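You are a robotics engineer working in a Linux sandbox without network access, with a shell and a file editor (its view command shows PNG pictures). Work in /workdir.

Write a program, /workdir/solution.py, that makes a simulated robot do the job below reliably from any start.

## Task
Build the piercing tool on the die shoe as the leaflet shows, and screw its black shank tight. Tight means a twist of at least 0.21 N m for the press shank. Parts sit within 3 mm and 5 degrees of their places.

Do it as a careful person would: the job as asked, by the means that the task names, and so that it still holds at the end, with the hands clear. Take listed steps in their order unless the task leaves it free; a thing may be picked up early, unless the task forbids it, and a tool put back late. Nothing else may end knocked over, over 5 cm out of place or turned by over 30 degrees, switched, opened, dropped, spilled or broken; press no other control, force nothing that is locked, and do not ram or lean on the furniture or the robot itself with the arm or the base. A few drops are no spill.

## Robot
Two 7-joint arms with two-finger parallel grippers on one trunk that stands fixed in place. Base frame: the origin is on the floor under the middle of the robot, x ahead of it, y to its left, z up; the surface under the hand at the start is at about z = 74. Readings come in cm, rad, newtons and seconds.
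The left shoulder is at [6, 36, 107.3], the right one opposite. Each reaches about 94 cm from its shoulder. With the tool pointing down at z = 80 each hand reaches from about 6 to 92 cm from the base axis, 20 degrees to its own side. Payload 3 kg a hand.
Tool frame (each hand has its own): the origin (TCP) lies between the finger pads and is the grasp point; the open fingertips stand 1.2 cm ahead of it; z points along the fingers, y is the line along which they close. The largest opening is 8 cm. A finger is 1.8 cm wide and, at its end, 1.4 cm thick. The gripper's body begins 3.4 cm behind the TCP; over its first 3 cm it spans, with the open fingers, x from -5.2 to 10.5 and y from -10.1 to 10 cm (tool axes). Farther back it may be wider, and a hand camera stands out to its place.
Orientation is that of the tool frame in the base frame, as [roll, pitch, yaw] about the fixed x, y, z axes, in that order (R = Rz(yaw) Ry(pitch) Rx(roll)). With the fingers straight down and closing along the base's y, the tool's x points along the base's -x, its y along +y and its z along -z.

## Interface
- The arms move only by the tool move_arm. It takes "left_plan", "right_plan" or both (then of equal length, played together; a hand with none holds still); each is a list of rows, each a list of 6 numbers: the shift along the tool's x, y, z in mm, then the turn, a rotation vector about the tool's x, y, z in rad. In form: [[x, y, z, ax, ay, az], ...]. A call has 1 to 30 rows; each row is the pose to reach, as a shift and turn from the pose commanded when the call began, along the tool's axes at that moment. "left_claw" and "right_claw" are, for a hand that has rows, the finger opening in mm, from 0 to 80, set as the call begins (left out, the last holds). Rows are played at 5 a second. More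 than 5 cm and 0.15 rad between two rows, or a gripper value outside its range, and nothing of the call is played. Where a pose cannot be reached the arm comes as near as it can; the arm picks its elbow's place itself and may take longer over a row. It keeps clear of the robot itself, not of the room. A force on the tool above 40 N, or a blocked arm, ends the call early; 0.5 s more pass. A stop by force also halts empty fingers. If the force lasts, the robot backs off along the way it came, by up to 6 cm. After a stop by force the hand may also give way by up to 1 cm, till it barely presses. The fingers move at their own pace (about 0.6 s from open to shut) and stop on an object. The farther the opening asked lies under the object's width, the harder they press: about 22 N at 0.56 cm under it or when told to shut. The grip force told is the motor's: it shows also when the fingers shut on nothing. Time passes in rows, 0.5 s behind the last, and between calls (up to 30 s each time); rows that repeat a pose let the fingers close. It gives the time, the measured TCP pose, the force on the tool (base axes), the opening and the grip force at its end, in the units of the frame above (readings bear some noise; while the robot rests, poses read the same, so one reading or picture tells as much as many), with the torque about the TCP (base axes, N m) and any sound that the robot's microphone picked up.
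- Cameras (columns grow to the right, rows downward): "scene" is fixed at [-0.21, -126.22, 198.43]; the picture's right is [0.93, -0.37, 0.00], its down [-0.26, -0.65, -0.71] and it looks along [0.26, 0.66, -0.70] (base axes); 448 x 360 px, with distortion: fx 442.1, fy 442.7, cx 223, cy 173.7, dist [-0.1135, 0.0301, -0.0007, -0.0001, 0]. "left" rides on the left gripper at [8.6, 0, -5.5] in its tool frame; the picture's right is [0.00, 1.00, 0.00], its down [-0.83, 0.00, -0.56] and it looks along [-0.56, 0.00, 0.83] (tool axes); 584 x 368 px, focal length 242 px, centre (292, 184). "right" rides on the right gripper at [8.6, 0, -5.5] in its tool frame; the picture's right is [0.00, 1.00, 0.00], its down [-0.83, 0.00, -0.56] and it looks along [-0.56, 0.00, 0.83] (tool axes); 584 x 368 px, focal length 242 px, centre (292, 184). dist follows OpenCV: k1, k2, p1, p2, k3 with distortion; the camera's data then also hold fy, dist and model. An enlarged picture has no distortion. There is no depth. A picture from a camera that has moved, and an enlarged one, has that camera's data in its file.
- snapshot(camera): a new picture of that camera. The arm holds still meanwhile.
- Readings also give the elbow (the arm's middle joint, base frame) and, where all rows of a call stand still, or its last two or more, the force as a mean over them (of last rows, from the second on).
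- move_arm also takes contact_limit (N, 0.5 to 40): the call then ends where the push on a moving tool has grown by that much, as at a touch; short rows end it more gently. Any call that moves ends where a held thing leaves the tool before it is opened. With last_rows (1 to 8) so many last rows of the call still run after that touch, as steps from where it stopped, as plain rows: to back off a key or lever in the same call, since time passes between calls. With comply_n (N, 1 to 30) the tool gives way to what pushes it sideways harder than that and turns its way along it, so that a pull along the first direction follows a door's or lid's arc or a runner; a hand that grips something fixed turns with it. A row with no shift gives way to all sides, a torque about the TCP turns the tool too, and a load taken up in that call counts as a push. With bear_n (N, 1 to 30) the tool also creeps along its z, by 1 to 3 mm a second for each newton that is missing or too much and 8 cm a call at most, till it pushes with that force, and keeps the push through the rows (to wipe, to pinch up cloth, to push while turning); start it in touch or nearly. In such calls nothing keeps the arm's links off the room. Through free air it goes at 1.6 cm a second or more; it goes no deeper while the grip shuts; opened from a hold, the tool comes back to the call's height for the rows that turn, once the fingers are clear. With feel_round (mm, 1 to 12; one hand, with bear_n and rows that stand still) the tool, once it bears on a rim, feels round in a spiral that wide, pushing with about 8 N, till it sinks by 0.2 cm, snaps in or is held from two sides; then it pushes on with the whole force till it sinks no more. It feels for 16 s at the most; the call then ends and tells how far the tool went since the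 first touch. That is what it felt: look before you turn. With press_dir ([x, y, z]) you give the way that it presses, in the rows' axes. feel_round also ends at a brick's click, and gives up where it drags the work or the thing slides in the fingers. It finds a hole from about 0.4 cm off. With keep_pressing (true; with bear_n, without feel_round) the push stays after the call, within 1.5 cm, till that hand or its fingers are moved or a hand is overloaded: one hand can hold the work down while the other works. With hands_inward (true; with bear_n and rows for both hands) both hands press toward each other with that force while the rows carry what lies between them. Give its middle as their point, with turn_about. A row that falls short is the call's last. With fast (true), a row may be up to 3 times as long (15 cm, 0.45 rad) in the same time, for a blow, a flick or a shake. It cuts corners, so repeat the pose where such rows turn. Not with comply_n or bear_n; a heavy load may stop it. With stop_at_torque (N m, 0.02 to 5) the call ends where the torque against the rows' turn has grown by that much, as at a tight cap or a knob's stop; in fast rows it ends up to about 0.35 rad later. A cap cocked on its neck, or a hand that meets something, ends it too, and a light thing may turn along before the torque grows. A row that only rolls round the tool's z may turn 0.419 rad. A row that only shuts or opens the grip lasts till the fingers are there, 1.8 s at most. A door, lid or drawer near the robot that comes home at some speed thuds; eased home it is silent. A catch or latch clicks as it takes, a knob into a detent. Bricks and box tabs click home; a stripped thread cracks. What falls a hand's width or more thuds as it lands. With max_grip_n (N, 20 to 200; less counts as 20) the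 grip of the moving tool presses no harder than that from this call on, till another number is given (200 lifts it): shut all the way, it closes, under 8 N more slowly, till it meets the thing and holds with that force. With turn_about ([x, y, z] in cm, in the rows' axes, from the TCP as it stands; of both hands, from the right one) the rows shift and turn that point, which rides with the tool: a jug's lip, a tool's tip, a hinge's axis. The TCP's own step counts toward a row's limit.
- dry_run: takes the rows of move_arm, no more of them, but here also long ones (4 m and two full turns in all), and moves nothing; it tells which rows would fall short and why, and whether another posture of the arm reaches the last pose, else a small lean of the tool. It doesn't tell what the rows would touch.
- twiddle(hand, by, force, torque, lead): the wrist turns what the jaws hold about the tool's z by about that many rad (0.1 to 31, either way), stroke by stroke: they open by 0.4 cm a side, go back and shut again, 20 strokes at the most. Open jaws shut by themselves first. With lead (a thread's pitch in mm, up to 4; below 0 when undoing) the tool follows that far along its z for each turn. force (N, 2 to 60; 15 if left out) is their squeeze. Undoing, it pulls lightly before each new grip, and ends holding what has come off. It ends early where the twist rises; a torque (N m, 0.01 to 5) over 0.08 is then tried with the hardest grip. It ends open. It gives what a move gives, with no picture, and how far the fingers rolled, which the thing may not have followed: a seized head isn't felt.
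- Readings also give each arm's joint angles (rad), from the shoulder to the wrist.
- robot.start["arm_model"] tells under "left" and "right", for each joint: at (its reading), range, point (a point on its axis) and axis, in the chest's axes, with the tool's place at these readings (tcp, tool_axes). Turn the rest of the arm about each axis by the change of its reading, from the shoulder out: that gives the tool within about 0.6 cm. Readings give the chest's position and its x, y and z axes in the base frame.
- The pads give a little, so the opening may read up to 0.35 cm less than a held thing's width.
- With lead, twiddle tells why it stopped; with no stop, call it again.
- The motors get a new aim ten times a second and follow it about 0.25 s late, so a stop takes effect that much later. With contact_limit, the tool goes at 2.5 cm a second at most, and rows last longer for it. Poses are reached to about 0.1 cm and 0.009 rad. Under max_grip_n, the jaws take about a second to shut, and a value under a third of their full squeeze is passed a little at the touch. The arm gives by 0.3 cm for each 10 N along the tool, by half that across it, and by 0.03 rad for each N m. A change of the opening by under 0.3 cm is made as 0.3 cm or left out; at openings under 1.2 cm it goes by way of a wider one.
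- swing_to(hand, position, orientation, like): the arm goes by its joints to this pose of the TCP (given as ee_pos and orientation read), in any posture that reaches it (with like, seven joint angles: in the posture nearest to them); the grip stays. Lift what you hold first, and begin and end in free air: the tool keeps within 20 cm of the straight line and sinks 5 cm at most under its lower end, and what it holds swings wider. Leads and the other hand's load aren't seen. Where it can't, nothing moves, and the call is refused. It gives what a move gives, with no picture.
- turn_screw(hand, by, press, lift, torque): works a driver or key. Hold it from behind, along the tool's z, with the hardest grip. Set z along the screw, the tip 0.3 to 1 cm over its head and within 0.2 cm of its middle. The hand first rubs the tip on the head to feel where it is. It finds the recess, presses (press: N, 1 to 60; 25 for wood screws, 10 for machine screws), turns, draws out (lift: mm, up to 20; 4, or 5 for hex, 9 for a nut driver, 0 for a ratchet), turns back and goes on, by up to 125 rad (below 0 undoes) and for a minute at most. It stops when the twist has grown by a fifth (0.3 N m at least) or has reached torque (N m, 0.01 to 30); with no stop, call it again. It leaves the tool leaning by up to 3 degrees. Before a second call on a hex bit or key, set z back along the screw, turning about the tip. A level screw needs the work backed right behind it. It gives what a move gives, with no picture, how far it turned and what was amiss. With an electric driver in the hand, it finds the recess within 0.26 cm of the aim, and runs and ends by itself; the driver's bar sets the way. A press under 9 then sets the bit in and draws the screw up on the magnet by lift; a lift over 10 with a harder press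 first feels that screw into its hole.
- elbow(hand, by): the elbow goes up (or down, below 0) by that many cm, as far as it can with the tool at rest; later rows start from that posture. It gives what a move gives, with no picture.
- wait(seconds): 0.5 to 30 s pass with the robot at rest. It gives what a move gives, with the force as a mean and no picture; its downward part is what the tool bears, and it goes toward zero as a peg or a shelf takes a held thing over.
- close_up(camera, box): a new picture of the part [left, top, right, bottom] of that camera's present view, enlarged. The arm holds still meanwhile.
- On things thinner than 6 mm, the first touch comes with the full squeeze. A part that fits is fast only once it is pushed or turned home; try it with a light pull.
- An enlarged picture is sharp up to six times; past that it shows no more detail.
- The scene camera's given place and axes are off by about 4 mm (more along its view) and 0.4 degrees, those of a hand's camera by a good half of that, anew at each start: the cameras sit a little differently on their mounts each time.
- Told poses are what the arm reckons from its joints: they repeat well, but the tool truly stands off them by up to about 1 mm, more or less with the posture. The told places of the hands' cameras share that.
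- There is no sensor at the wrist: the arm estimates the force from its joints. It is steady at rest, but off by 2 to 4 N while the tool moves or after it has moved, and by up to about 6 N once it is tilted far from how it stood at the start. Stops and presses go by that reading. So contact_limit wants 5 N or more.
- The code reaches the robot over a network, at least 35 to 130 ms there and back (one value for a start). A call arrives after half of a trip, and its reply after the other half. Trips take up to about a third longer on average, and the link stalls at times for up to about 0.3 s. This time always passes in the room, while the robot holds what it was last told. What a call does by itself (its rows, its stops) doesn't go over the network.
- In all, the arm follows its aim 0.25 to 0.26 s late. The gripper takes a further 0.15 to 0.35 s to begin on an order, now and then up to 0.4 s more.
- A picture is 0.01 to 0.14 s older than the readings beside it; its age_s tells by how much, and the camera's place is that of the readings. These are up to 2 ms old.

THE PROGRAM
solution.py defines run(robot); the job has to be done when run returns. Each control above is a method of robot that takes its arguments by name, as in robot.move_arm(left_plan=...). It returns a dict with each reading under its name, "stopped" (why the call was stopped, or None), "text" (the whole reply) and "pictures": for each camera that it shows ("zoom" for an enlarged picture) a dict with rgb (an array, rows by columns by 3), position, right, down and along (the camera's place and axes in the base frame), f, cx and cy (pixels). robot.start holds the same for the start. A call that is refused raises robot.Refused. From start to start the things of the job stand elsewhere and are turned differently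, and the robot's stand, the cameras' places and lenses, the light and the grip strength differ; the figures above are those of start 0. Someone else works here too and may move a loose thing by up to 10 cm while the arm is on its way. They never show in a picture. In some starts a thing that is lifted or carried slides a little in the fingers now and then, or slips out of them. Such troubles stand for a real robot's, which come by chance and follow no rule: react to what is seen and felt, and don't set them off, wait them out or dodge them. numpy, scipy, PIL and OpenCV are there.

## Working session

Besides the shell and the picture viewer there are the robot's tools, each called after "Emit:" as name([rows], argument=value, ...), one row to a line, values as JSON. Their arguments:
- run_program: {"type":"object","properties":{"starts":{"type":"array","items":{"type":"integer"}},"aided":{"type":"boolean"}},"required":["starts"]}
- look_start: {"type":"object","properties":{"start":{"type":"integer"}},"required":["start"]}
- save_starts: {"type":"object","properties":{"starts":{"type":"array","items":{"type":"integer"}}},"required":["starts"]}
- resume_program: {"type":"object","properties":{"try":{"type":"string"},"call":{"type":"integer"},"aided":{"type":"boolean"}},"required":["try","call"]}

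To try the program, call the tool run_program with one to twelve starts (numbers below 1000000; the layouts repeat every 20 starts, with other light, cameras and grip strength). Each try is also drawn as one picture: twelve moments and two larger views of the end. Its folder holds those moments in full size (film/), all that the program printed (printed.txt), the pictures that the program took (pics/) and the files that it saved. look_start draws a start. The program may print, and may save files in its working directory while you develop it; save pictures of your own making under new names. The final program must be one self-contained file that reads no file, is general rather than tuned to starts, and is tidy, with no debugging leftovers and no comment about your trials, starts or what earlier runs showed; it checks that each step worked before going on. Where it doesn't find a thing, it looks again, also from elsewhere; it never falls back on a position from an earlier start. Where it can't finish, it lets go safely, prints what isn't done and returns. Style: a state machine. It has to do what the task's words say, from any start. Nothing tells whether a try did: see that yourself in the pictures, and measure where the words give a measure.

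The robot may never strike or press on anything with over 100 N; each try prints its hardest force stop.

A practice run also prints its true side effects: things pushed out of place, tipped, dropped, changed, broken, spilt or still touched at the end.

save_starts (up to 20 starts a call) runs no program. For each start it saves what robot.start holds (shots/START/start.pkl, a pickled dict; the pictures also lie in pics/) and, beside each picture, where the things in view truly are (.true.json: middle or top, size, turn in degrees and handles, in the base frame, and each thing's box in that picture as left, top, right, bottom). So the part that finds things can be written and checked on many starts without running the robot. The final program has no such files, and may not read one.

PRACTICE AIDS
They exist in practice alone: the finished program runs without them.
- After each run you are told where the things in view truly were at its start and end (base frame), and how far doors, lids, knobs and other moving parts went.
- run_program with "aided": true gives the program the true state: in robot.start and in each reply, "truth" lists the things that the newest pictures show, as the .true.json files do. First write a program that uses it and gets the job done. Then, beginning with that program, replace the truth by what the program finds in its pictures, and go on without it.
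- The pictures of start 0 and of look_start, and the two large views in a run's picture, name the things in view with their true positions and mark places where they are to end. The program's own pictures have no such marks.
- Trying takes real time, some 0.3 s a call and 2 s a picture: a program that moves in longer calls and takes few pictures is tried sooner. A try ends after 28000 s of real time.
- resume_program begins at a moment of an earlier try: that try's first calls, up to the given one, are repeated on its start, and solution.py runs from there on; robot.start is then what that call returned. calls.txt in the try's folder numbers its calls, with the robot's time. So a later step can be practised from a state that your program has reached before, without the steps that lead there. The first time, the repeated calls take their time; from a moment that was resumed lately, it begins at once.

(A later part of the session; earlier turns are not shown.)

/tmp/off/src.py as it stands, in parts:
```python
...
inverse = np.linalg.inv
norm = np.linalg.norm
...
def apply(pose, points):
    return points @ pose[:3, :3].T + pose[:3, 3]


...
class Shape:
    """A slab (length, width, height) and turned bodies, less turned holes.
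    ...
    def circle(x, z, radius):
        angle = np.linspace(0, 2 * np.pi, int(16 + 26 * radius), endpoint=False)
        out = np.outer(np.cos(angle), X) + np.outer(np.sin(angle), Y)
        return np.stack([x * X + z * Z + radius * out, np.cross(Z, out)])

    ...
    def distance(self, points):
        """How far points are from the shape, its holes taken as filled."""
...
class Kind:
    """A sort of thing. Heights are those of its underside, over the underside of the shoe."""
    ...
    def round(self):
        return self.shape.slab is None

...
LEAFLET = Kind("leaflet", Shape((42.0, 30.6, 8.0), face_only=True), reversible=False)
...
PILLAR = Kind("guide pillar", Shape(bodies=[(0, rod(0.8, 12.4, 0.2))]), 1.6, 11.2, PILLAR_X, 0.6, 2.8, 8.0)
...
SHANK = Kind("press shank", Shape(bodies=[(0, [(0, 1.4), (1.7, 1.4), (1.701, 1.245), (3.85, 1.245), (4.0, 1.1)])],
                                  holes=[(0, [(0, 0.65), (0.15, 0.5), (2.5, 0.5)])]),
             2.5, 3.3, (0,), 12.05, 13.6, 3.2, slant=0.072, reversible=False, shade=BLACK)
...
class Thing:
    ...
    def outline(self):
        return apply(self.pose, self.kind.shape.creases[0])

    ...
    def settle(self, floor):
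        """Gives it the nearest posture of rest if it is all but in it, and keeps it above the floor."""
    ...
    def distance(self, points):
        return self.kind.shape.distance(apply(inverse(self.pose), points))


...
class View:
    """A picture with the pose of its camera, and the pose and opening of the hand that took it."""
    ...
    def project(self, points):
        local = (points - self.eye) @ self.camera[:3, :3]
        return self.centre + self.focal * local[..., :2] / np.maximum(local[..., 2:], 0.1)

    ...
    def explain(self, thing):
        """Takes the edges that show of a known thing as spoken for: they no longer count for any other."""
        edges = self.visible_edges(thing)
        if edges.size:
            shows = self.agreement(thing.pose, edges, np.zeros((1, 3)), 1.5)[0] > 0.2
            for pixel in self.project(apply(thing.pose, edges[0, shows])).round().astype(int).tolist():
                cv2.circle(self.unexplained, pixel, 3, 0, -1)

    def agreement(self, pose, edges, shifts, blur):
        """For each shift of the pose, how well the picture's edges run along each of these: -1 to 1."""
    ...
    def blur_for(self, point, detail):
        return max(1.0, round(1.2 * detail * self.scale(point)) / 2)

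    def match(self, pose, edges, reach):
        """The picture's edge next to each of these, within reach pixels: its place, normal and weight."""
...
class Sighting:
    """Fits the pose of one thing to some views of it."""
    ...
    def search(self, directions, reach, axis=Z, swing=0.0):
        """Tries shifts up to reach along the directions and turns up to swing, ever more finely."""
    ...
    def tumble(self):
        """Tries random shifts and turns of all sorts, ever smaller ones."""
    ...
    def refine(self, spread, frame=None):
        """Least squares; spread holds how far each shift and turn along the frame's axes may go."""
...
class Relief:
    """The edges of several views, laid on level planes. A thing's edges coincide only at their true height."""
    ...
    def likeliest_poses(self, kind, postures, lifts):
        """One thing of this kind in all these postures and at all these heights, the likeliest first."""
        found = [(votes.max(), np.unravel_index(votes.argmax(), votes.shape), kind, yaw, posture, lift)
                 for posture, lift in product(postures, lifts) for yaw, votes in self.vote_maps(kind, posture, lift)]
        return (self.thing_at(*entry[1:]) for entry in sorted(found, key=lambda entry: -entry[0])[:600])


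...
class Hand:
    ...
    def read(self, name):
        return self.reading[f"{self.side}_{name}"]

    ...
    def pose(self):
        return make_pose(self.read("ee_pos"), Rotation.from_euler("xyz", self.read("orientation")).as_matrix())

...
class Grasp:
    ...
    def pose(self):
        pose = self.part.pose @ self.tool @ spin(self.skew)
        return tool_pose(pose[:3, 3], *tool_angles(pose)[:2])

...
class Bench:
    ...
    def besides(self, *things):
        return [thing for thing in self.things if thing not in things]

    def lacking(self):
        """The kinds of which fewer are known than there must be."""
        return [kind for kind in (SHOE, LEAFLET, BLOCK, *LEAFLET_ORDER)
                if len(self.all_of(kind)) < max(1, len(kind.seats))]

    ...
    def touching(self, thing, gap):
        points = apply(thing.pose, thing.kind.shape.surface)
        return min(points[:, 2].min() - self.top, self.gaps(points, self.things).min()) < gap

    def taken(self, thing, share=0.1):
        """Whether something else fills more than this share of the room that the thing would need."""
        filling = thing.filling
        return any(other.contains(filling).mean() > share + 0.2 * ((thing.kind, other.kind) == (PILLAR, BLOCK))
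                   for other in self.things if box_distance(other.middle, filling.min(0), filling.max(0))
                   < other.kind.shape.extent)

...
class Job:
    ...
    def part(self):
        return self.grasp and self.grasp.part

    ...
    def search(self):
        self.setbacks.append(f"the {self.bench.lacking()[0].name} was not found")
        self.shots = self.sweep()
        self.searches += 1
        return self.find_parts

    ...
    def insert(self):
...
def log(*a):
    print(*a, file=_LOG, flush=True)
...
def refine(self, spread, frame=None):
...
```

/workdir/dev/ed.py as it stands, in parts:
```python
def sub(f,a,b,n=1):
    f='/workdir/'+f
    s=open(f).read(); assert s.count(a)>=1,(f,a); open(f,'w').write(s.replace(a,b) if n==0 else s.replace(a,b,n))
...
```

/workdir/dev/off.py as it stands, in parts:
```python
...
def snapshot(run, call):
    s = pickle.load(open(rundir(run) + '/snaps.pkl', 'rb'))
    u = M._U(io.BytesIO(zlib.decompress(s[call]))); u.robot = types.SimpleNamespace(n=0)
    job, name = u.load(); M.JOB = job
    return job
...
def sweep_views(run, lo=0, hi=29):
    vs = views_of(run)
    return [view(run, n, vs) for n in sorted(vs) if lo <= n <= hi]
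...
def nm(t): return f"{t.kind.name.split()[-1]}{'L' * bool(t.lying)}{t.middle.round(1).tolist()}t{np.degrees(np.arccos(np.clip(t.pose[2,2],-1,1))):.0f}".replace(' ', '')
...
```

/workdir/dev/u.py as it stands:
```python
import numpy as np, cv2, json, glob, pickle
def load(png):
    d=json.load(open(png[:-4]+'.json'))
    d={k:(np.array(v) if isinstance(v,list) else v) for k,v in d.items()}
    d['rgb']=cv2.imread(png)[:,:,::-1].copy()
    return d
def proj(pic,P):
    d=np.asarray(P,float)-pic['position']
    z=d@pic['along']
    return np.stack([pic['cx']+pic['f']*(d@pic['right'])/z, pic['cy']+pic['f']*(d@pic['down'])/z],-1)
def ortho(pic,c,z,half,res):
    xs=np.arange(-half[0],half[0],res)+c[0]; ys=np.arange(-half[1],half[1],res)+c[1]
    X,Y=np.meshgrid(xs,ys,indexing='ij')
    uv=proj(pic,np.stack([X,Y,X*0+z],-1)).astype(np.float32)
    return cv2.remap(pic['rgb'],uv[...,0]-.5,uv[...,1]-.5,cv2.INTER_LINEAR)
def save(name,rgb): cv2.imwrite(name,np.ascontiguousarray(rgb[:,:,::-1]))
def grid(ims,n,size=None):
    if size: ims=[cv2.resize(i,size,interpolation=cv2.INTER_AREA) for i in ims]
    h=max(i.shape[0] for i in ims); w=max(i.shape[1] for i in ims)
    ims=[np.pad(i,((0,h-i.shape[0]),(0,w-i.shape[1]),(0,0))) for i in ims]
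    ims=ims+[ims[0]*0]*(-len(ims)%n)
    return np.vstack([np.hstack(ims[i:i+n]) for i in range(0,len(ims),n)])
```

View /workdir/dev/t144.png

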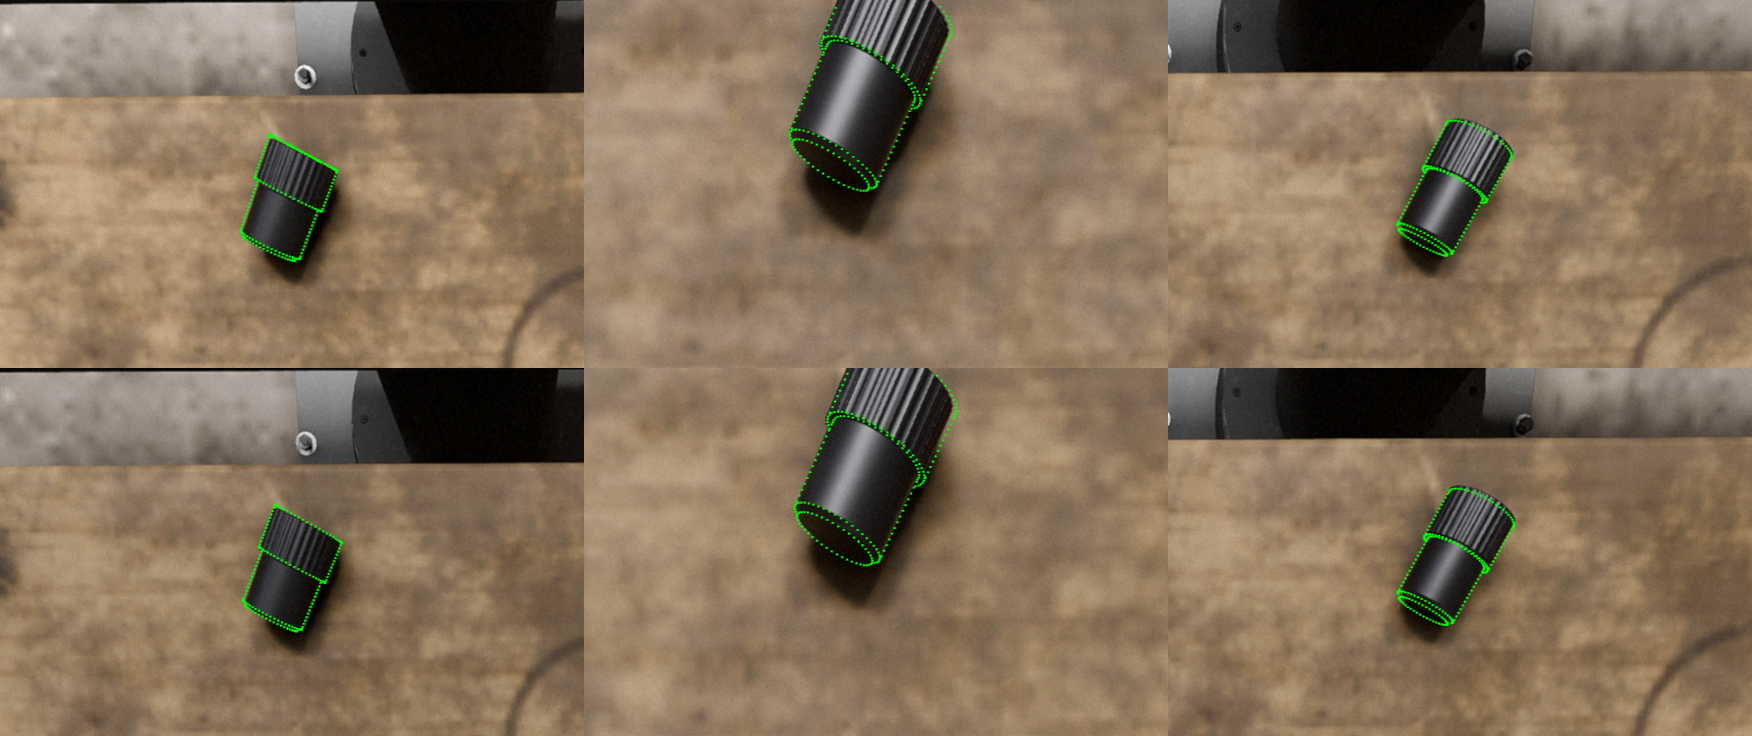

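```bash
cd /workdir && python3 - <<'E'
import glob,re,collections,numpy as np
sc=collections.defaultdict(list)
for f in sorted(glob.glob('runs/04[6-9]*/log.txt')+glob.glob('runs/054*/log.txt')):
    L=open(f).read().split('\n')
    for i,l in enumerate(L):
        m=re.match(r'\s*SEE (\w+) (.*) sc ([-\d.]+) n \[.*?\] at \[\s*([-\d.]+)\s+([-\d.]+)\s+([-\d.]+)',l)
        if m:
            k=m[2]+(' lying' if m[2]=='press shank' and 75<float(m[6])<76 else '')
            sc[m[1],k].append((float(m[3]),f[5:17]))
for k,v in sorted(sc.items()):
    v.sort(); a=np.array([x for x,_ in v])
    print(k,len(v),'low',[x for x,_ in v[:12]],'p25 %.2f med %.2f'%(np.percentile(a,25),np.median(a)))
print(sc['measure','press shank lying'][:14])
E
for f in runs/04[7-9]*/log.txt; do echo -n "${f:5:12} $(grep -c 'IDENT' $f)/$(grep -cE 'IDENT \[[^]]*\]$' $f)/$(grep -c 'STATE search' $f)  "; done; echo; nproc
```

```text
('height_over_seat', 'blue top plate') 33 low [0.79, 0.8, 0.8, 0.81, 0.81, 0.82, 0.82, 0.82, 0.82, 0.83, 0.83, 0.83] p25 0.82 med 0.83
('height_over_seat', 'bronze collar') 66 low [0.83, 0.85, 0.86, 0.86, 0.86, 0.86, 0.87, 0.87, 0.87, 0.87, 0.88, 0.88] p25 0.88 med 0.90
('height_over_seat', 'die button') 66 low [0.76, 0.78, 0.79, 0.8, 0.8, 0.8, 0.81, 0.81, 0.81, 0.82, 0.82, 0.82] p25 0.83 med 0.84
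('height_over_seat', 'guide pillar') 66 low [0.7, 0.7, 0.71, 0.71, 0.72, 0.72, 0.73, 0.73, 0.73, 0.74, 0.74, 0.75] p25 0.76 med 0.79
('height_over_seat', 'piercing punch') 66 low [0.58, 0.6, 0.6, 0.62, 0.62, 0.63, 0.64, 0.64, 0.64, 0.64, 0.65, 0.65] p25 0.67 med 0.74
('height_over_seat', 'press shank') 69 low [0.74, 0.75, 0.76, 0.77, 0.77, 0.77, 0.77, 0.77, 0.78, 0.78, 0.78, 0.78] p25 0.80 med 0.85
('height_over_seat', 'punch plate') 33 low [0.56, 0.57, 0.59, 0.59, 0.59, 0.6, 0.6, 0.61, 0.61, 0.62, 0.63, 0.63] p25 0.61 med 0.64
('height_over_seat', 'red spring') 66 low [0.84, 0.84, 0.85, 0.85, 0.85, 0.86, 0.86, 0.86, 0.86, 0.87, 0.87, 0.87] p25 0.87 med 0.88
('height_over_seat', 'yellow stripper plate') 33 low [0.86, 0.88, 0.88, 0.88, 0.88, 0.88, 0.88, 0.89, 0.89, 0.89, 0.89, 0.89] p25 0.89 med 0.90
('measure', 'blue top plate') 70 low [0.08, 0.82, 0.82, 0.82, 0.82, 0.83, 0.83, 0.83, 0.84, 0.84, 0.84, 0.84] p25 0.85 med 0.88
('measure', 'bronze collar') 138 low [0.05, 0.69, 0.78, 0.82, 0.83, 0.84, 0.84, 0.84, 0.84, 0.85, 0.85, 0.85] p25 0.88 med 0.90
('measure', 'die button') 140 low [0.0, 0.03, 0.04, 0.75, 0.77, 0.79, 0.8, 0.8, 0.8, 0.81, 0.81, 0.81] p25 0.86 med 0.89
('measure', 'guide pillar') 137 low [-0.02, 0.02, 0.34, 0.7, 0.73, 0.74, 0.75, 0.76, 0.76, 0.78, 0.79, 0.79] p25 0.83 med 0.85
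('measure', 'piercing punch') 162 low [0.71, 0.72, 0.72, 0.74, 0.76, 0.76, 0.76, 0.76, 0.77, 0.77, 0.77, 0.77] p25 0.81 med 0.83
('measure', 'press shank') 69 low [0.12, 0.77, 0.78, 0.78, 0.78, 0.78, 0.79, 0.79, 0.8, 0.8, 0.8, 0.8] p25 0.81 med 0.83
('measure', 'press shank lying') 131 low [0.44, 0.46, 0.46, 0.47, 0.48, 0.48, 0.49, 0.5, 0.5, 0.5, 0.5, 0.5] p25 0.57 med 0.64
('measure', 'punch plate') 70 low [0.54, 0.57, 0.58, 0.59, 0.61, 0.62, 0.62, 0.63, 0.63, 0.63, 0.63, 0.64] p25 0.64 med 0.73
('measure', 'red spring') 143 low [0.02, 0.07, 0.61, 0.78, 0.8, 0.83, 0.85, 0.85, 0.86, 0.86, 0.86, 0.87] p25 0.89 med 0.91
('measure', 'yellow stripper plate') 76 low [-0.01, 0.78, 0.78, 0.79, 0.81, 0.83, 0.83, 0.83, 0.83, 0.83, 0.84, 0.84] p25 0.86 med 0.89
[(0.44, '047_start100'), (0.46, '049_start124'), (0.46, '054_start144'), (0.47, '048_start113'), (0.48, '047_start100'), (0.48, '047_start106'), (0.49, '049_start120'), (0.5, '047_start101'), (0.5, '047_start104'), (0.5, '047_start105'), (0.5, '048_start116'), (0.5, '049_start124'), (0.5, '049_start125'), (0.5, '054_start144')]
047_start100 3/0/0  047_start101 2/0/0  047_start102 2/0/0  047_start103 1/0/0  047_start104 58/44/6  047_start105 3/0/0  047_start106 3/0/0  047_start107 2/0/0  047_start108 2/0/0  047_start109 4/0/0  048_start110 3/0/0  048_start111 3/0/0  048_start112 4/0/0  048_start113 3/0/0  048_start114 4/0/0  048_start115 2/0/0  048_start116 4/0/0  048_start117 2/0/0  048_start118 2/0/0  048_start119 2/0/0  049_start120 3/0/0  049_start121 1/0/0  049_start122 5/1/0  049_start123 2/0/0  049_start124 3/0/0  049_start125 4/0/0  049_start126 3/0/0  049_start127 2/0/0  049_start128 2/0/0  049_start129 3/0/0  
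2
```

```bash
cd /workdir && cat > dev/shankset.py <<'E'
"""collects the close views of the lying shank: measure views and identify views"""
import sys; sys.path.insert(0,'/workdir/dev')
from off import *
import re
meas=[]; ident=[]
for d in sorted(glob.glob('/workdir/runs/04[7-9]*')+glob.glob('/workdir/runs/054*')):
    run=os.path.basename(d); L=open(d+'/log.txt').read().split('\n')
    states=[(i,l.split()[1],int(re.search(r'#(\d+)',l)[1])) for i,l in enumerate(L) if l.startswith('STATE')]
    for (i,name,n),(j,_,m) in zip(states,states[1:]):
        body='\n'.join(L[i:j])
        s=re.search(r'SEE measure press shank sc ([-\d.]+) n \[.*?\] at \[\s*([-\d.]+)\s+([-\d.]+)\s+([-\d.]+)',body)
        if s and 75<float(s[4])<76: meas.append((run,name,n,m,float(s[1])))
        s=re.search(r'IDENT \[([^]]*)\](.*)',body)
        if s: ident.append((run,n,m,np.array(s[1].split(),float),s[2].strip()))
pickle.dump((meas,ident),open('/workdir/dev/shankset.pkl','wb')); print(len(meas),len(ident))
E
python3 dev/shankset.py; cat > dev/shankedges.py <<'E'
import sys; sys.path.insert(0,'/workdir/dev')
from off import *
import collections
meas,_=pickle.load(open('/workdir/dev/shankset.pkl','rb'))
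G=collections.defaultdict(list); ims=[]
for run,name,n,m,sc in sorted(meas,key=lambda e:e[-1]):
    try: job=snapshot(run,n)
    except KeyError: continue
    if job.part is None or job.part.kind is not SHANK: continue
    vs=sweep_views(run,n+1,m)[:1]
    s=Sighting(job.part,vs,job.bench.besides(job.part)); s.search([X,Y],1.0,Z,1/SHANK.shape.extent); s.refine([0.3,0.3,0.03,0.002,0.002,0.05])
    v,e=s.shown[0]
    a=v.agreement(s.pose,e,np.zeros((1,3)),v.blur_for(s.pose[:3,3],0.09))[0]
    for key in {(round(p[2],2),round(np.hypot(p[0],p[1]),2)) for p,dd in zip(*e) if abs(dd[2])<0.5}:
        k=(abs(e[0,:,2]-key[0])<0.006)&(abs(np.hypot(e[0,:,0],e[0,:,1])-key[1])<0.006)&(abs(e[1,:,2])<0.5)
        G[key].append((a[k].mean(),k.sum(),sc))
    G['barrel'].append((a[abs(e[1,:,2])>0.5].mean(),(abs(e[1,:,2])>0.5).sum(),sc))
    if len(ims)<12:
        im=v.rgb[:,:,::-1].copy()
        for u,w in zip(v.project(apply(s.pose,e[0])),a): cv2.circle(im,tuple(np.round(u*16).astype(int)),22,(0,255,0) if w>0.4 else (0,255,255) if w>0 else (0,0,255),-1,cv2.LINE_AA,4)
        cv2.putText(im,f'{run} {name} {s.score:.2f}',(3,18),0,.6,(255,255,0),2); ims.append(cv2.resize(im,(467,294)))
for k,v in G.items():
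    v=np.array(v); low=v[v[:,2]<0.53]
    print(k,len(v),'agree %.2f n %.0f'%tuple(v[:,:2].mean(0)),'| low cases agree %.2f n %.0f'%tuple(low[:,:2].mean(0)) if len(low) else '')
cv2.imwrite('/workdir/dev/t144.png',np.vstack([np.hstack(ims[i:i+4]) for i in (0,4,8)]))
E
python3 dev/shankedges.py
```

```text
131 165
(np.float64(3.85), np.float64(1.24)) 126 agree 0.71 n 34 | low cases agree 0.51 n 30
(np.float64(4.0), np.float64(1.1)) 120 agree 0.79 n 38 | low cases agree 0.73 n 42
(np.float64(1.7), np.float64(1.4)) 131 agree 0.50 n 31 | low cases agree 0.31 n 32
(np.float64(0.0), np.float64(1.4)) 131 agree 0.80 n 31 | low cases agree 0.82 n 27
(np.float64(3.85), np.float64(1.25)) 131 agree 0.71 n 34 | low cases agree 0.51 n 30
barrel 131 agree 0.83 n 51 | low cases agree 0.85 n 52
(np.float64(1.7), np.float64(1.24)) 94 agree 0.42 n 24 | low cases agree 0.06 n 25
(np.float64(1.7), np.float64(1.25)) 94 agree 0.42 n 24 | low cases agree 0.06 n 25
(np.float64(0.0), np.float64(0.65)) 25 agree 0.65 n 32 
(np.float64(0.15), np.float64(0.5)) 25 agree 0.52 n 18 
```

View /workdir/dev/t144.png

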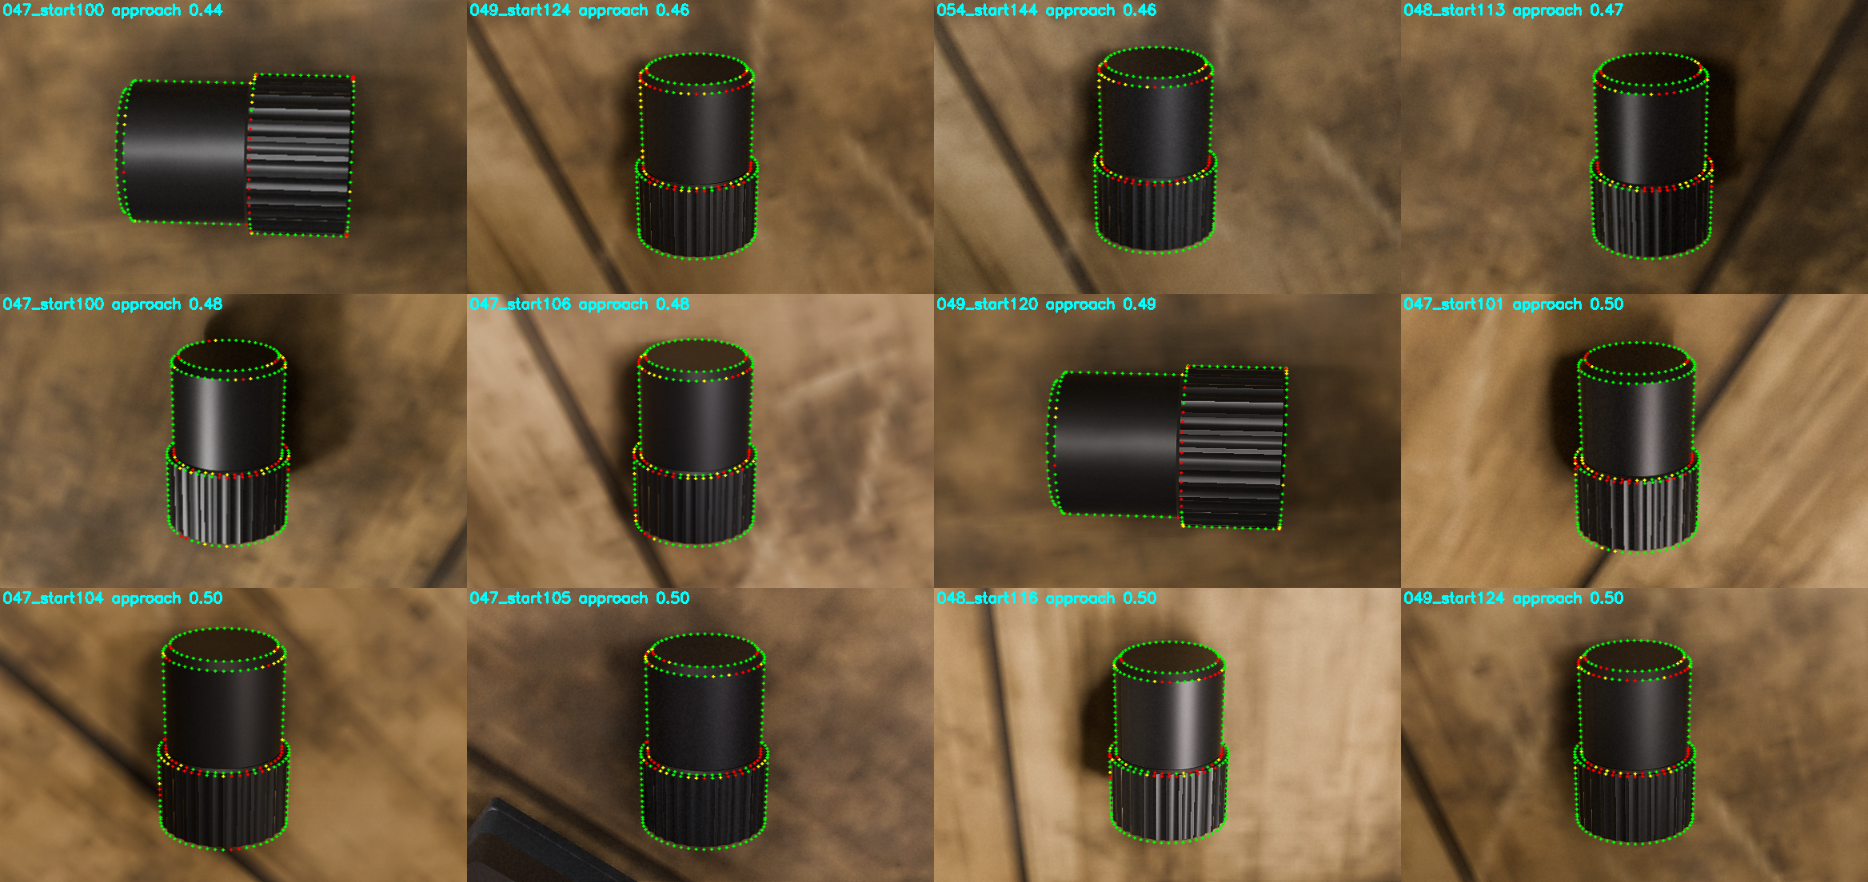

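```bash
cd /workdir && cat > dev/shankfit.py <<'E'
import sys; sys.path.insert(0,'/workdir/dev')
from off import *
meas,_=pickle.load(open('/workdir/dev/shankset.pkl','rb'))
data=[]
for run,name,n,m,sc in meas:
    job=snapshot(run,n)
    if job.part is None or job.part.kind is not SHANK: continue
    vs=sweep_views(run,n+1,m)[:1]
    s=Sighting(job.part,vs,job.bench.besides(job.part)); s.search([X,Y],1.0,Z,1/SHANK.shape.extent); s.refine([0.3,0.3,0.03,0.002,0.002,0.05])
    data.append((vs[0],s.pose,job.part.pose,sc))
pickle.dump([({'rgb':v.rgb,'f':v.focal,'cx':v.centre[0]+.5,'cy':v.centre[1]+.5},v.camera,v.tool,v.opening,p,p0,sc) for v,p,p0,sc in data],open('/workdir/dev/shankviews.pkl','wb'))
zs=np.arange(1.55,2.0,0.04); rs=np.arange(1.17,1.48,0.04)
A=np.zeros((len(zs),len(rs)))
for v,pose,_,_ in data:
    eye=apply(inverse(pose),v.eye)
    for i,z in enumerate(zs):
        for j,r in enumerate(rs):
            e=Shape.circle(0,z,r); k=(e[0,:,:2]/r)@(eye[:2]/norm(eye[:2]))>0.35
            A[i,j]+=v.agreement(pose,e[:,k],np.zeros((1,3)),v.blur_for(pose[:3,3],0.035))[0].mean()/len(data)
print('    ',rs)
for z,a in zip(zs,A): print('%.2f'%z,a)
zs=np.arange(3.7,4.1,0.04); rs=np.arange(1.05,1.32,0.04); A=np.zeros((len(zs),len(rs)))
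for v,pose,_,_ in data:
    eye=apply(inverse(pose),v.eye)
    for i,z in enumerate(zs):
        for j,r in enumerate(rs):
            e=Shape.circle(0,z,r); k=(e[0,:,:2]/r)@(eye[:2]/norm(eye[:2]))>0.35
            A[i,j]+=v.agreement(pose,e[:,k],np.zeros((1,3)),v.blur_for(pose[:3,3],0.035))[0].mean()/len(data)
print('    ',rs)
for z,a in zip(zs,A): print('%.2f'%z,a)
ims=[]
for v,pose,_,_ in data[::22]:
    c=v.project(apply(pose,2*Z)).astype(int); im=v.rgb[max(0,c[1]-140):c[1]+140,max(0,c[0]-150):c[0]+150,::-1]
    ims.append(cv2.resize((255*(im/255.)**0.55).astype(np.uint8),(600,560),interpolation=cv2.INTER_CUBIC))
cv2.imwrite('/workdir/dev/t144.png',np.vstack([np.hstack(ims[:3]),np.hstack(ims[3:6])]))
E
python3 dev/shankfit.py
```

```text
     [1.17 1.21 1.25 1.29 1.33 1.37 1.41 1.45]
1.55 [-0.04 -0.08 -0.16 -0.2  -0.23 -0.26 -0.3  -0.31]
1.59 [ 0.05  0.02 -0.09 -0.18 -0.21 -0.23 -0.29 -0.3 ]
1.63 [ 0.17  0.19  0.06 -0.11 -0.17 -0.2  -0.26 -0.27]
1.67 [ 0.21  0.34  0.2   0.07  0.   -0.15 -0.17 -0.23]
1.71 [ 0.17  0.32  0.34  0.27  0.2   0.17  0.1  -0.13]
1.75 [0.27 0.44 0.47 0.33 0.42 0.39 0.41 0.08]
1.79 [0.14 0.35 0.6  0.57 0.34 0.42 0.41 0.27]
1.83 [-0.07  0.04  0.53  0.53  0.41  0.34  0.27  0.25]
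1.87 [-0.1  -0.09  0.12  0.34  0.32  0.29  0.3   0.3 ]
1.91 [-0.11 -0.11 -0.01  0.14  0.18  0.16  0.26  0.28]
1.95 [-0.11 -0.12 -0.08  0.09  0.1   0.07  0.13  0.17]
1.99 [-0.12 -0.12 -0.1   0.03  0.06  0.02  0.05  0.11]
     [1.05 1.09 1.13 1.17 1.21 1.25 1.29]
3.70 [-0.07 -0.12 -0.13 -0.04  0.03 -0.06 -0.05]
3.74 [ 0.07 -0.04 -0.07 -0.07  0.08  0.04 -0.  ]
3.78 [0.18 0.11 0.12 0.03 0.18 0.22 0.07]
3.82 [0.07 0.02 0.09 0.24 0.5  0.6  0.25]
3.86 [0.14 0.01 0.04 0.22 0.41 0.76 0.6 ]
3.90 [0.24 0.19 0.12 0.17 0.17 0.38 0.5 ]
3.94 [0.39 0.39 0.14 0.19 0.16 0.19 0.28]
3.98 [0.58 0.79 0.43 0.21 0.11 0.08 0.18]
4.02 [0.41 0.78 0.73 0.39 0.18 0.06 0.06]
4.06 [0.2  0.31 0.51 0.34 0.26 0.18 0.19]
```

View /workdir/dev/t144.png

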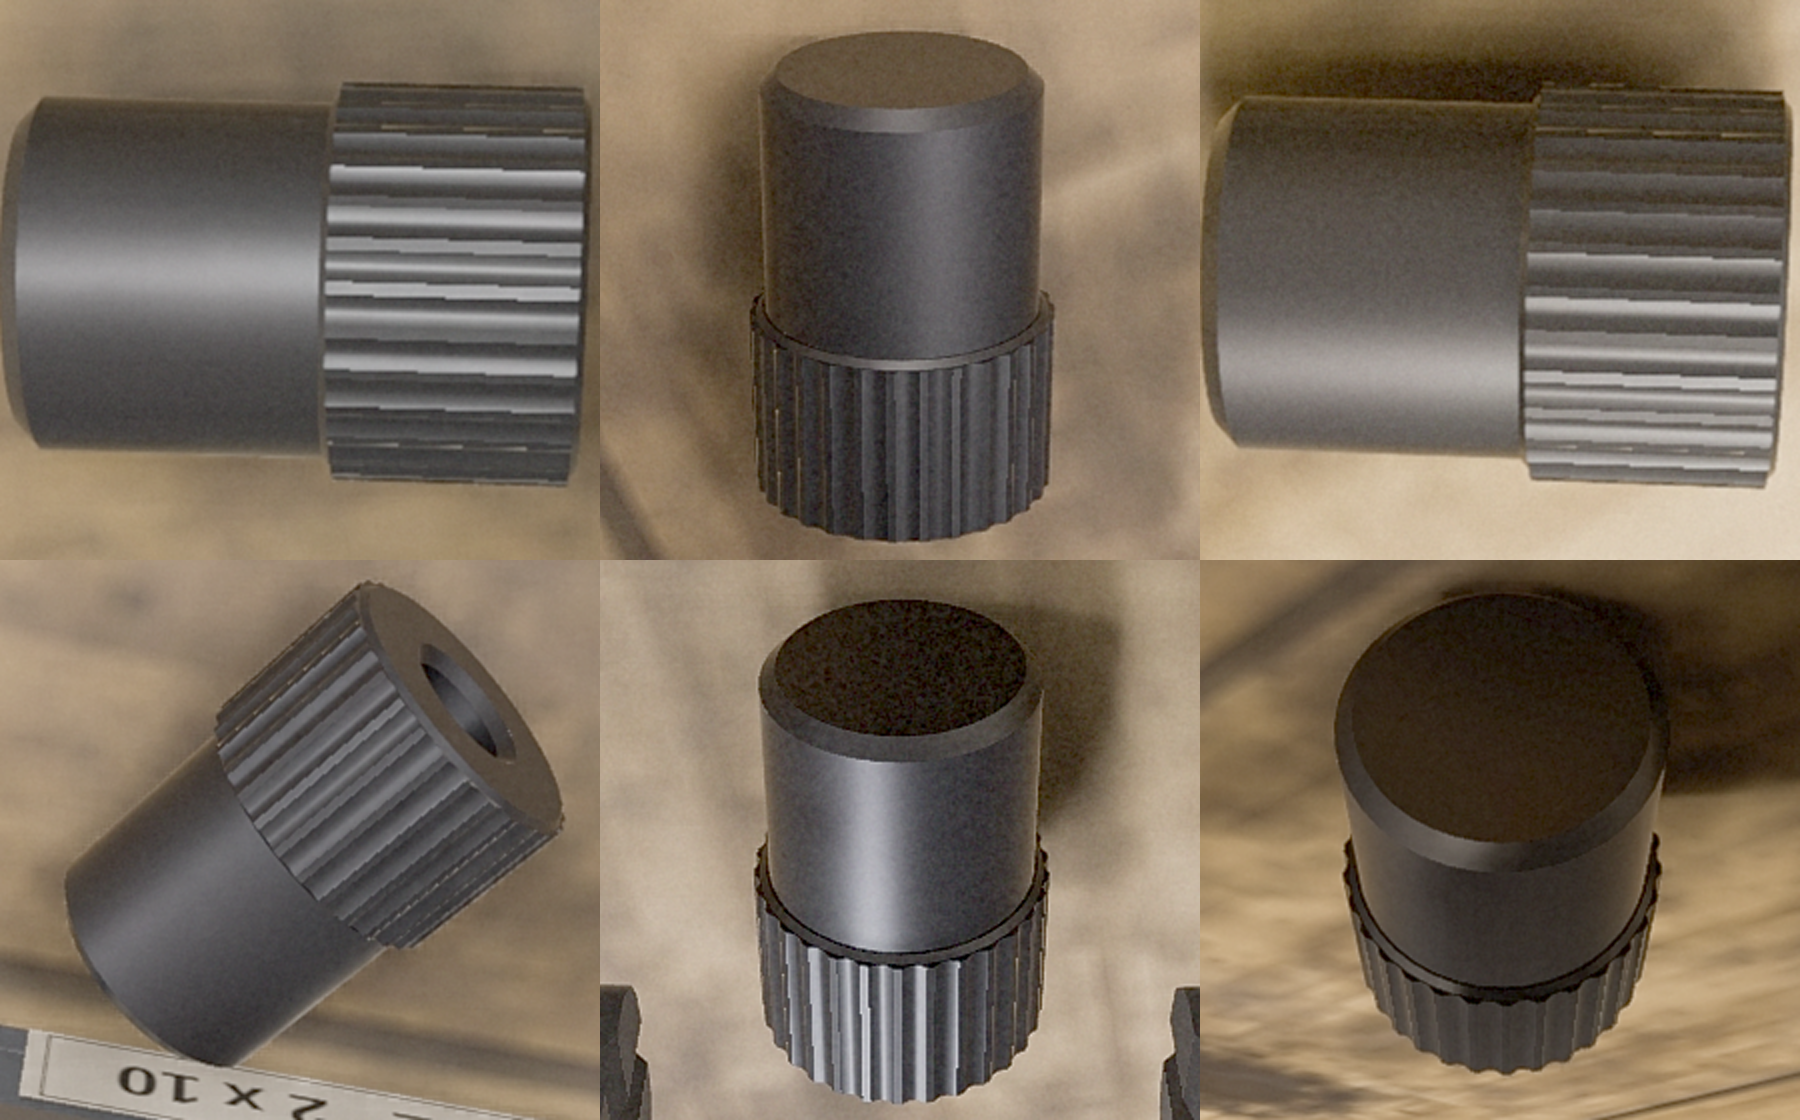

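```bash
cd /workdir && cat > dev/shankprof.py <<'E'
import sys; sys.path.insert(0,'/workdir/dev')
from off import *
import dataclasses
D=pickle.load(open('/workdir/dev/shankviews.pkl','rb'))
views=[(View(*d[:4]),d[5]) for d in D]
H=[(0, [(0, 0.65), (0.15, 0.5), (2.5, 0.5)])]
P={'now':[(0, 1.4), (1.7, 1.4), (1.701, 1.245), (3.85, 1.245), (4.0, 1.1)],
   'a':[(0, 1.4), (1.77, 1.4), (1.8, 1.25), (3.85, 1.25), (4.0, 1.1)],
   'b':[(0, 1.39), (1.76, 1.39), (1.81, 1.25), (3.85, 1.25), (4.0, 1.1)],
   'c':[(0, 1.39), (1.8, 1.39), (1.801, 1.25), (3.85, 1.25), (4.0, 1.1)],
   'd':[(0, 1.38), (1.78, 1.38), (1.8, 1.25), (3.85, 1.25), (4.0, 1.1)],
   'e':[(0, 1.34),(0.05,1.39), (1.76, 1.39), (1.8, 1.25), (3.85, 1.25), (4.0, 1.1)]}
for name,p in P.items():
    K=dataclasses.replace(SHANK,shape=Shape(bodies=[(0,p)],holes=H)); sc=[]; be=[]
    for v,pose in views:
        s=Sighting(Thing(K,pose),[v]); s.search([X,Y],0.6,Z,0.6/K.shape.extent); s.refine([0.3,0.3,0.03,0.002,0.002,0.05]); sc.append(s.score); be.append(s.belief)
    print(name,np.sort(sc)[:8],'p25 %.2f med %.2f'%(np.percentile(sc,25),np.median(sc)),'belief',np.sort(be)[:4],flush=True)
E
python3 dev/shankprof.py
```

```text
now [0.44 0.46 0.46 0.47 0.48 0.48 0.49 0.5 ] p25 0.57 med 0.64 belief [0.48 0.52 0.52 0.53]
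a [0.55 0.55 0.55 0.55 0.56 0.57 0.58 0.59] p25 0.64 med 0.68 belief [0.61 0.61 0.61 0.65]
b [0.54 0.55 0.55 0.55 0.57 0.58 0.58 0.59] p25 0.64 med 0.68 belief [0.55 0.59 0.62 0.64]
c [0.53 0.54 0.55 0.56 0.56 0.57 0.57 0.57] p25 0.63 med 0.68 belief [0.59 0.6  0.63 0.65]
d [0.55 0.56 0.56 0.57 0.57 0.58 0.58 0.6 ] p25 0.64 med 0.69 belief [0.59 0.62 0.62 0.68]
e [0.55 0.56 0.56 0.58 0.58 0.59 0.59 0.6 ] p25 0.67 med 0.72 belief [0.56 0.6  0.62 0.64]
```

```bash
cd /workdir && python3 - <<'E'
import sys; sys.path.insert(0,'dev')
s=open('src/b_shapes.py').read() if __import__('os').path.exists('src/b_shapes.py') else None
import glob
print(glob.glob('src/*'))
E
grep -n "press shank\", Shape" -A3 src/*.py; cat dev/ed.py
```

```text
['src/c_finder.py', 'src/b_vision.py', 'src/a_geometry.py', 'src/f_job.py', 'src/d_hand.py', 'src/e_bench.py']
src/a_geometry.py:259:SHANK = Kind("press shank", Shape(bodies=[(0, [(0, 1.4), (1.7, 1.4), (1.701, 1.245), (3.85, 1.245), (4.0, 1.1)])],
src/a_geometry.py-260-                                  holes=[(0, [(0, 0.65), (0.15, 0.5), (2.5, 0.5)])]),
src/a_geometry.py-261-             2.5, 3.3, (0,), 12.05, 13.6, 3.2, slant=0.072, reversible=False, shade=BLACK)
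src/a_geometry.py-262-LEAFLET_ORDER = (BUTTON, PILLAR, COLLAR, STRIPPER, SPRING, HOLDER, PUNCH, TOP, SHANK)
def sub(f,a,b,n=1):
    f='/workdir/'+f
    s=open(f).read(); assert s.count(a)>=1,(f,a); open(f,'w').write(s.replace(a,b) if n==0 else s.replace(a,b,n))
def between(f,a,b,new):
    f='/workdir/'+f
    s=open(f).read(); i=s.index(a); j=s.index(b,i+1); open(f,'w').write(s[:i]+new+s[j:])
A,B,C,D,E,F=['src/'+n for n in ('a_geometry.py','b_vision.py','c_finder.py','d_hand.py','e_bench.py','f_job.py')]
```

```bash
cd /workdir && python3 - <<'E'
import sys; sys.path.insert(0,'dev')
from ed import *
sub(A,'''SHANK = Kind("press shank", Shape(bodies=[(0, [(0, 1.4), (1.7, 1.4), (1.701, 1.245), (3.85, 1.245), (4.0, 1.1)])],
                                  holes=[(0, [(0, 0.65), (0.15, 0.5), (2.5, 0.5)])]),
''','''SHANK = Kind("press shank",
             Shape(bodies=[(0, [(0, 1.34), (0.05, 1.39), (1.76, 1.39), (1.8, 1.25), (3.85, 1.25), (4.0, 1.1)])],
                   holes=[(0, [(0, 0.65), (0.15, 0.5), (2.5, 0.5)])]),
''')
E
cat > dev/identstat.py <<'E'
import sys; sys.path.insert(0,'/workdir/dev')
from off import *
_,ident=pickle.load(open('/workdir/dev/shankset.pkl','rb'))
part=int(sys.argv[1]); out=[]
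def loose(b,thing,views):
    ss=[Sighting(thing,[v],b.things) for v in views]
    return np.mean([s.search([X,Y],0.2).belief for s in ss if s.shown] or [0])
for run,n,m,place,res in ident[part::2]:
    job=snapshot(run,n); self=job.bench; views=sweep_views(run,n+1,m)[-3:]
    for thing, view in product(self.things, views): view.explain(thing)
    kinds = [kind for kind in self.lacking() if kind.seats]
    reach = max([kind.size for kind in kinds] + [3])
    relief = Relief(views, self.top, np.array([place - reach, place + reach]))
    foot = np.r_[place[:2], self.top]
    near = [thing for thing in self.things if thing.kind is not LEAFLET and thing.distance(foot) < 12]
    fits=[]
    for leaning, guesses in ((False, 8), (True, 12)):
        tops = [thing.outline[:, 2].max() for thing in near if not (leaning and thing.kind is PILLAR)]
        lifts = np.arange(0, max(tops + [self.top]) - self.top + 0.4, 0.6)
        for kind in kinds:
            tried = []
            for thing in relief.likeliest_poses(kind, kind.leanings if leaning else kind.postures, lifts):
                points = thing.outline
                if len(tried) < guesses and all(KDTree(other).query(points)[0].max() > 0.7 for other in tried):
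                    if self.touching(thing, 0.6) and not self.taken(thing, 0.25):
                        tried.append(points)
                        s = Sighting(thing, views, self.things).tumble()
                        t=Thing(kind,s.pose); lb=loose(self,t,views)*s.well_shown; jb=s.belief*s.well_shown
                        t.settle(self.top)
                        if self.touching(t,0.3) and not self.taken(t): fits.append((round(float(jb),2),round(float(lb),2),leaning,nm(t)))
        if not leaning and fits and max(fits)[0]>0.72: break
    out.append((run,n,place,res,fits))
    pickle.dump(out,open(f'/workdir/dev/identstat{part}.pkl','wb'))
E
export OMP_NUM_THREADS=1 OPENBLAS_NUM_THREADS=1; (python3 dev/identstat.py 0 & sleep 3; python3 dev/identstat.py 1; wait) 2>&1 | tail -5
```

```text
Still running in the background as job /tmp/bash_jobs.1000/4b111d5b0088 (pid 13188).
```

```bash
cd /workdir && cat > dev/identshow.py <<'E'
import pickle,numpy as np
np.set_printoptions(precision=1,suppress=True)
out=sorted(sum([pickle.load(open(f'/workdir/dev/identstat{p}.pkl','rb')) for p in (0,1)],[]),key=lambda e:e[:2])
print(len(out))
neg=[]
for run,n,place,res,fits in out:
    fl=[f for f in fits if not f[2]]; le=[f for f in fits if f[2]]
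    bj=max(fl,default=(0,0,0,'')); bl=max(le,default=(0,0,0,''))
    if res and bj[0]>0.72: continue
    true=bool(res) or abs(place[:2]-(26.5,-5.6)).max()<2
    if true: print('T',run,n,place,res[:14],'flat',bj[:2],bj[3],'| lean',bl[:2],bl[3])
    else: neg.append((max([f[1] for f in fits]+[0]),max([f[0] for f in fits]+[0]),run,n,place))
for x in sorted(neg,key=lambda x:-x[0])[:12]: print('F',*x)
print(len(neg))
E
python3 dev/identshow.py
```

```text
102
T 047_start100 68 [ 31.4 -18.2  75.3] press shank [  flat (0.66, 0.69) shankL[31.4,-18.2,75.4]t94 | lean (0.65, 0.68) shankL[31.4,-18.2,75.4]t94
T 047_start100 328 [31.  -6.5 77.2] piercing punch flat (0.69, 0.69) punch[31.2,-6.5,77.2]t0 | lean (0.69, 0.69) punch[31.2,-6.5,77.2]t0
T 047_start101 60 [ 57.1 -10.1  75.3] press shank [  flat (0.71, 0.71) shankL[57.0,-10.1,75.4]t94 | lean (0.7, 0.71) shankL[57.0,-10.1,75.4]t94
T 047_start104 68 [47.8 19.3 80.7] guide pillar [ flat (0.55, 0.76) pillar[49.9,23.7,80.9]t0 | lean (0.56, 0.75) pillar[49.9,23.7,81.0]t0
T 047_start104 84 [53.  33.  74.7] bronze collar  flat (0.65, 0.87) collar[52.8,33.0,74.8]t0 | lean (0.66, 0.88) collar[52.8,32.9,74.8]t0
T 047_start104 101 [43.8 30.8 77.1] piercing punch flat (0.51, 0.82) punch[43.6,30.8,77.1]t0 | lean (0.58, 0.74) punch[43.7,30.8,77.2]t0
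T 047_start104 110 [26.3 -5.4 75.3] press shank [2 flat (0.5, 0.69) shankL[26.3,-5.1,75.3]t94 | lean (0.39, 0.39) pillar[25.2,-4.4,79.1]t40
T 047_start104 194 [27.8 22.6 77.1] piercing punch flat (0.39, 0.34) pillarL[21.3,19.9,75.7]t81 | lean (0.19, 0.22) pillar[29.8,24.0,80.1]t10
T 047_start104 220 [27.6 -5.7 75.9]  flat (0.45, 0.55) shank[27.6,-5.5,76.2]t11 | lean (0.39, 0.69) shankL[26.3,-5.1,75.3]t94
T 047_start104 336 [ 79.5 -47.6  75.9] guide pillar [ flat (0.41, 0.42) pillarL[79.8,-42.7,75.0]t90 | lean (0.41, 0.42) pillarL[79.8,-42.7,75.0]t90
T 047_start104 415 [26.3 -5.4 75.3]  flat (0.5, 0.53) shank[27.6,-5.6,76.1]t10 | lean (0.47, 0.7) shankL[26.4,-5.1,75.3]t94
T 047_start104 459 [49.7 23.6 80.7] guide pillar [ flat (0, 0)  | lean (0.03, 0.02) shankL[54.8,24.8,76.2]t94
T 047_start104 664 [ 65.2 -25.4  74.8] guide pillar [ flat (0.31, 0.4) pillarL[64.8,-25.4,76.4]t86 | lean (0.49, 0.38) pillarL[65.7,-25.3,75.7]t81
T 047_start104 775 [49.7 23.8 80.7] guide pillar [ flat (0.62, 0.57) pillarL[49.7,33.4,74.7]t90 | lean (0.58, 0.81) pillar[49.8,23.8,80.9]t0
T 047_start104 783 [26.2 -5.3 75.3]  flat (0.4, 0.54) shank[27.6,-5.5,76.1]t10 | lean (0.5, 0.71) shankL[26.3,-5.1,75.3]t94
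T 047_start104 828 [49.7 23.7 80.7] guide pillar [ flat (0.12, 0.09) shankL[52.1,26.2,77.5]t68 | lean (0.16, 0.13) shankL[52.9,26.1,76.8]t155
T 047_start105 76 [ 42.1 -12.8  75.3] press shank [  flat (0.65, 0.67) shankL[42.1,-12.8,75.3]t94 | lean (0.65, 0.67) shankL[42.1,-12.8,75.3]t94
T 047_start106 83 [69.2  8.4 75.2] press shank [6 flat (0.66, 0.66) shankL[69.3,8.4,75.5]t94 | lean (0.66, 0.65) shankL[69.3,8.4,75.5]t94
T 047_start107 60 [ 40.  -13.5  75.4] press shank [  flat (0.66, 0.69) shankL[40.0,-13.5,75.4]t94 | lean (0.65, 0.64) shankL[40.1,-13.5,75.4]t94
T 047_start107 68 [34.9 37.  77.1] piercing punch flat (0.7, 0.73) punch[34.9,37.0,77.1]t0 | lean (0.74, 0.77) punch[34.9,36.9,77.2]t0
T 047_start108 60 [58.9 12.2 77.2] piercing punch flat (0.66, 0.64) punch[58.9,12.2,77.3]t0 | lean (0.8, 0.79) punch[58.9,12.2,77.3]t0
T 047_start108 68 [ 73.  -27.9  75.4] press shank [  flat (0.65, 0.71) shankL[73.0,-27.9,75.4]t94 | lean (0.65, 0.7) shankL[73.0,-27.9,75.4]t94
T 048_start110 60 [59.  35.4 77.2] piercing punch flat (0.72, 0.84) punch[59.0,35.4,77.2]t0 | lean (0.73, 0.79) punch[59.0,35.4,77.2]t0
T 048_start110 76 [ 37.5 -10.2  75.4] press shank [  flat (0.67, 0.65) shankL[37.5,-10.1,75.4]t94 | lean (0.68, 0.67) shankL[37.5,-10.1,75.4]t94
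T 048_start112 60 [60.3 20.5 77.3] piercing punch flat (0.71, 0.75) punch[60.2,20.5,77.3]t0 | lean (0.71, 0.76) punch[60.3,20.5,77.3]t0
T 048_start114 68 [ 69.8 -13.6  75.4] press shank [  flat (0.71, 0.75) shankL[69.8,-13.7,75.4]t94 | lean (0.71, 0.75) shankL[69.8,-13.7,75.4]t94
T 048_start114 77 [ 61.  -14.8  77.1] piercing punch flat (0.66, 0.68) punch[61.0,-14.8,77.2]t0 | lean (0.68, 0.7) punch[60.9,-14.8,77.2]t0
T 048_start115 68 [ 45.7 -16.2  75.3] press shank [  flat (0.67, 0.71) shankL[45.7,-16.3,75.4]t94 | lean (0.68, 0.68) shankL[45.7,-16.3,75.4]t94
T 048_start116 60 [50.6 15.1 80.8] guide pillar [ flat (0.27, 0.39) pillarL[51.6,24.4,75.4]t85 | lean (0.47, 0.48) pillarL[49.7,23.6,75.9]t80
T 048_start116 76 [ 46.7 -31.2  75.4] press shank [  flat (0.7, 0.72) shankL[46.7,-31.2,75.4]t94 | lean (0.7, 0.72) shankL[46.7,-31.2,75.4]t94
F 0.69 0.5 047_start104 76 [47.8 19.3 80.7]
F 0.56 0.6 047_start104 692 [ 63.  -26.5  74.8]
F 0.51 0.5 047_start104 158 [ 56.8 -24.7  74.7]
F 0.49 0.4 047_start104 700 [48.4  9.3 75.7]
F 0.49 0.51 047_start104 732 [ 56.9 -24.2  74.8]
F 0.42 0.57 047_start104 684 [ 65.4 -25.5  74.8]
F 0.36 0.37 047_start104 640 [ 48.7 -14.7  77.7]
F 0.34 0.36 047_start104 656 [ 64.4 -44.3  74.8]
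F 0.33 0.33 047_start104 150 [49.5 33.5 74.7]
F 0.33 0.32 047_start104 624 [ 76.7 -54.9  77.5]
F 0.32 0.21 047_start104 295 [68.5 47.7 74.7]
F 0.32 0.3 047_start104 716 [51.1 -3.5 80.2]
41
```

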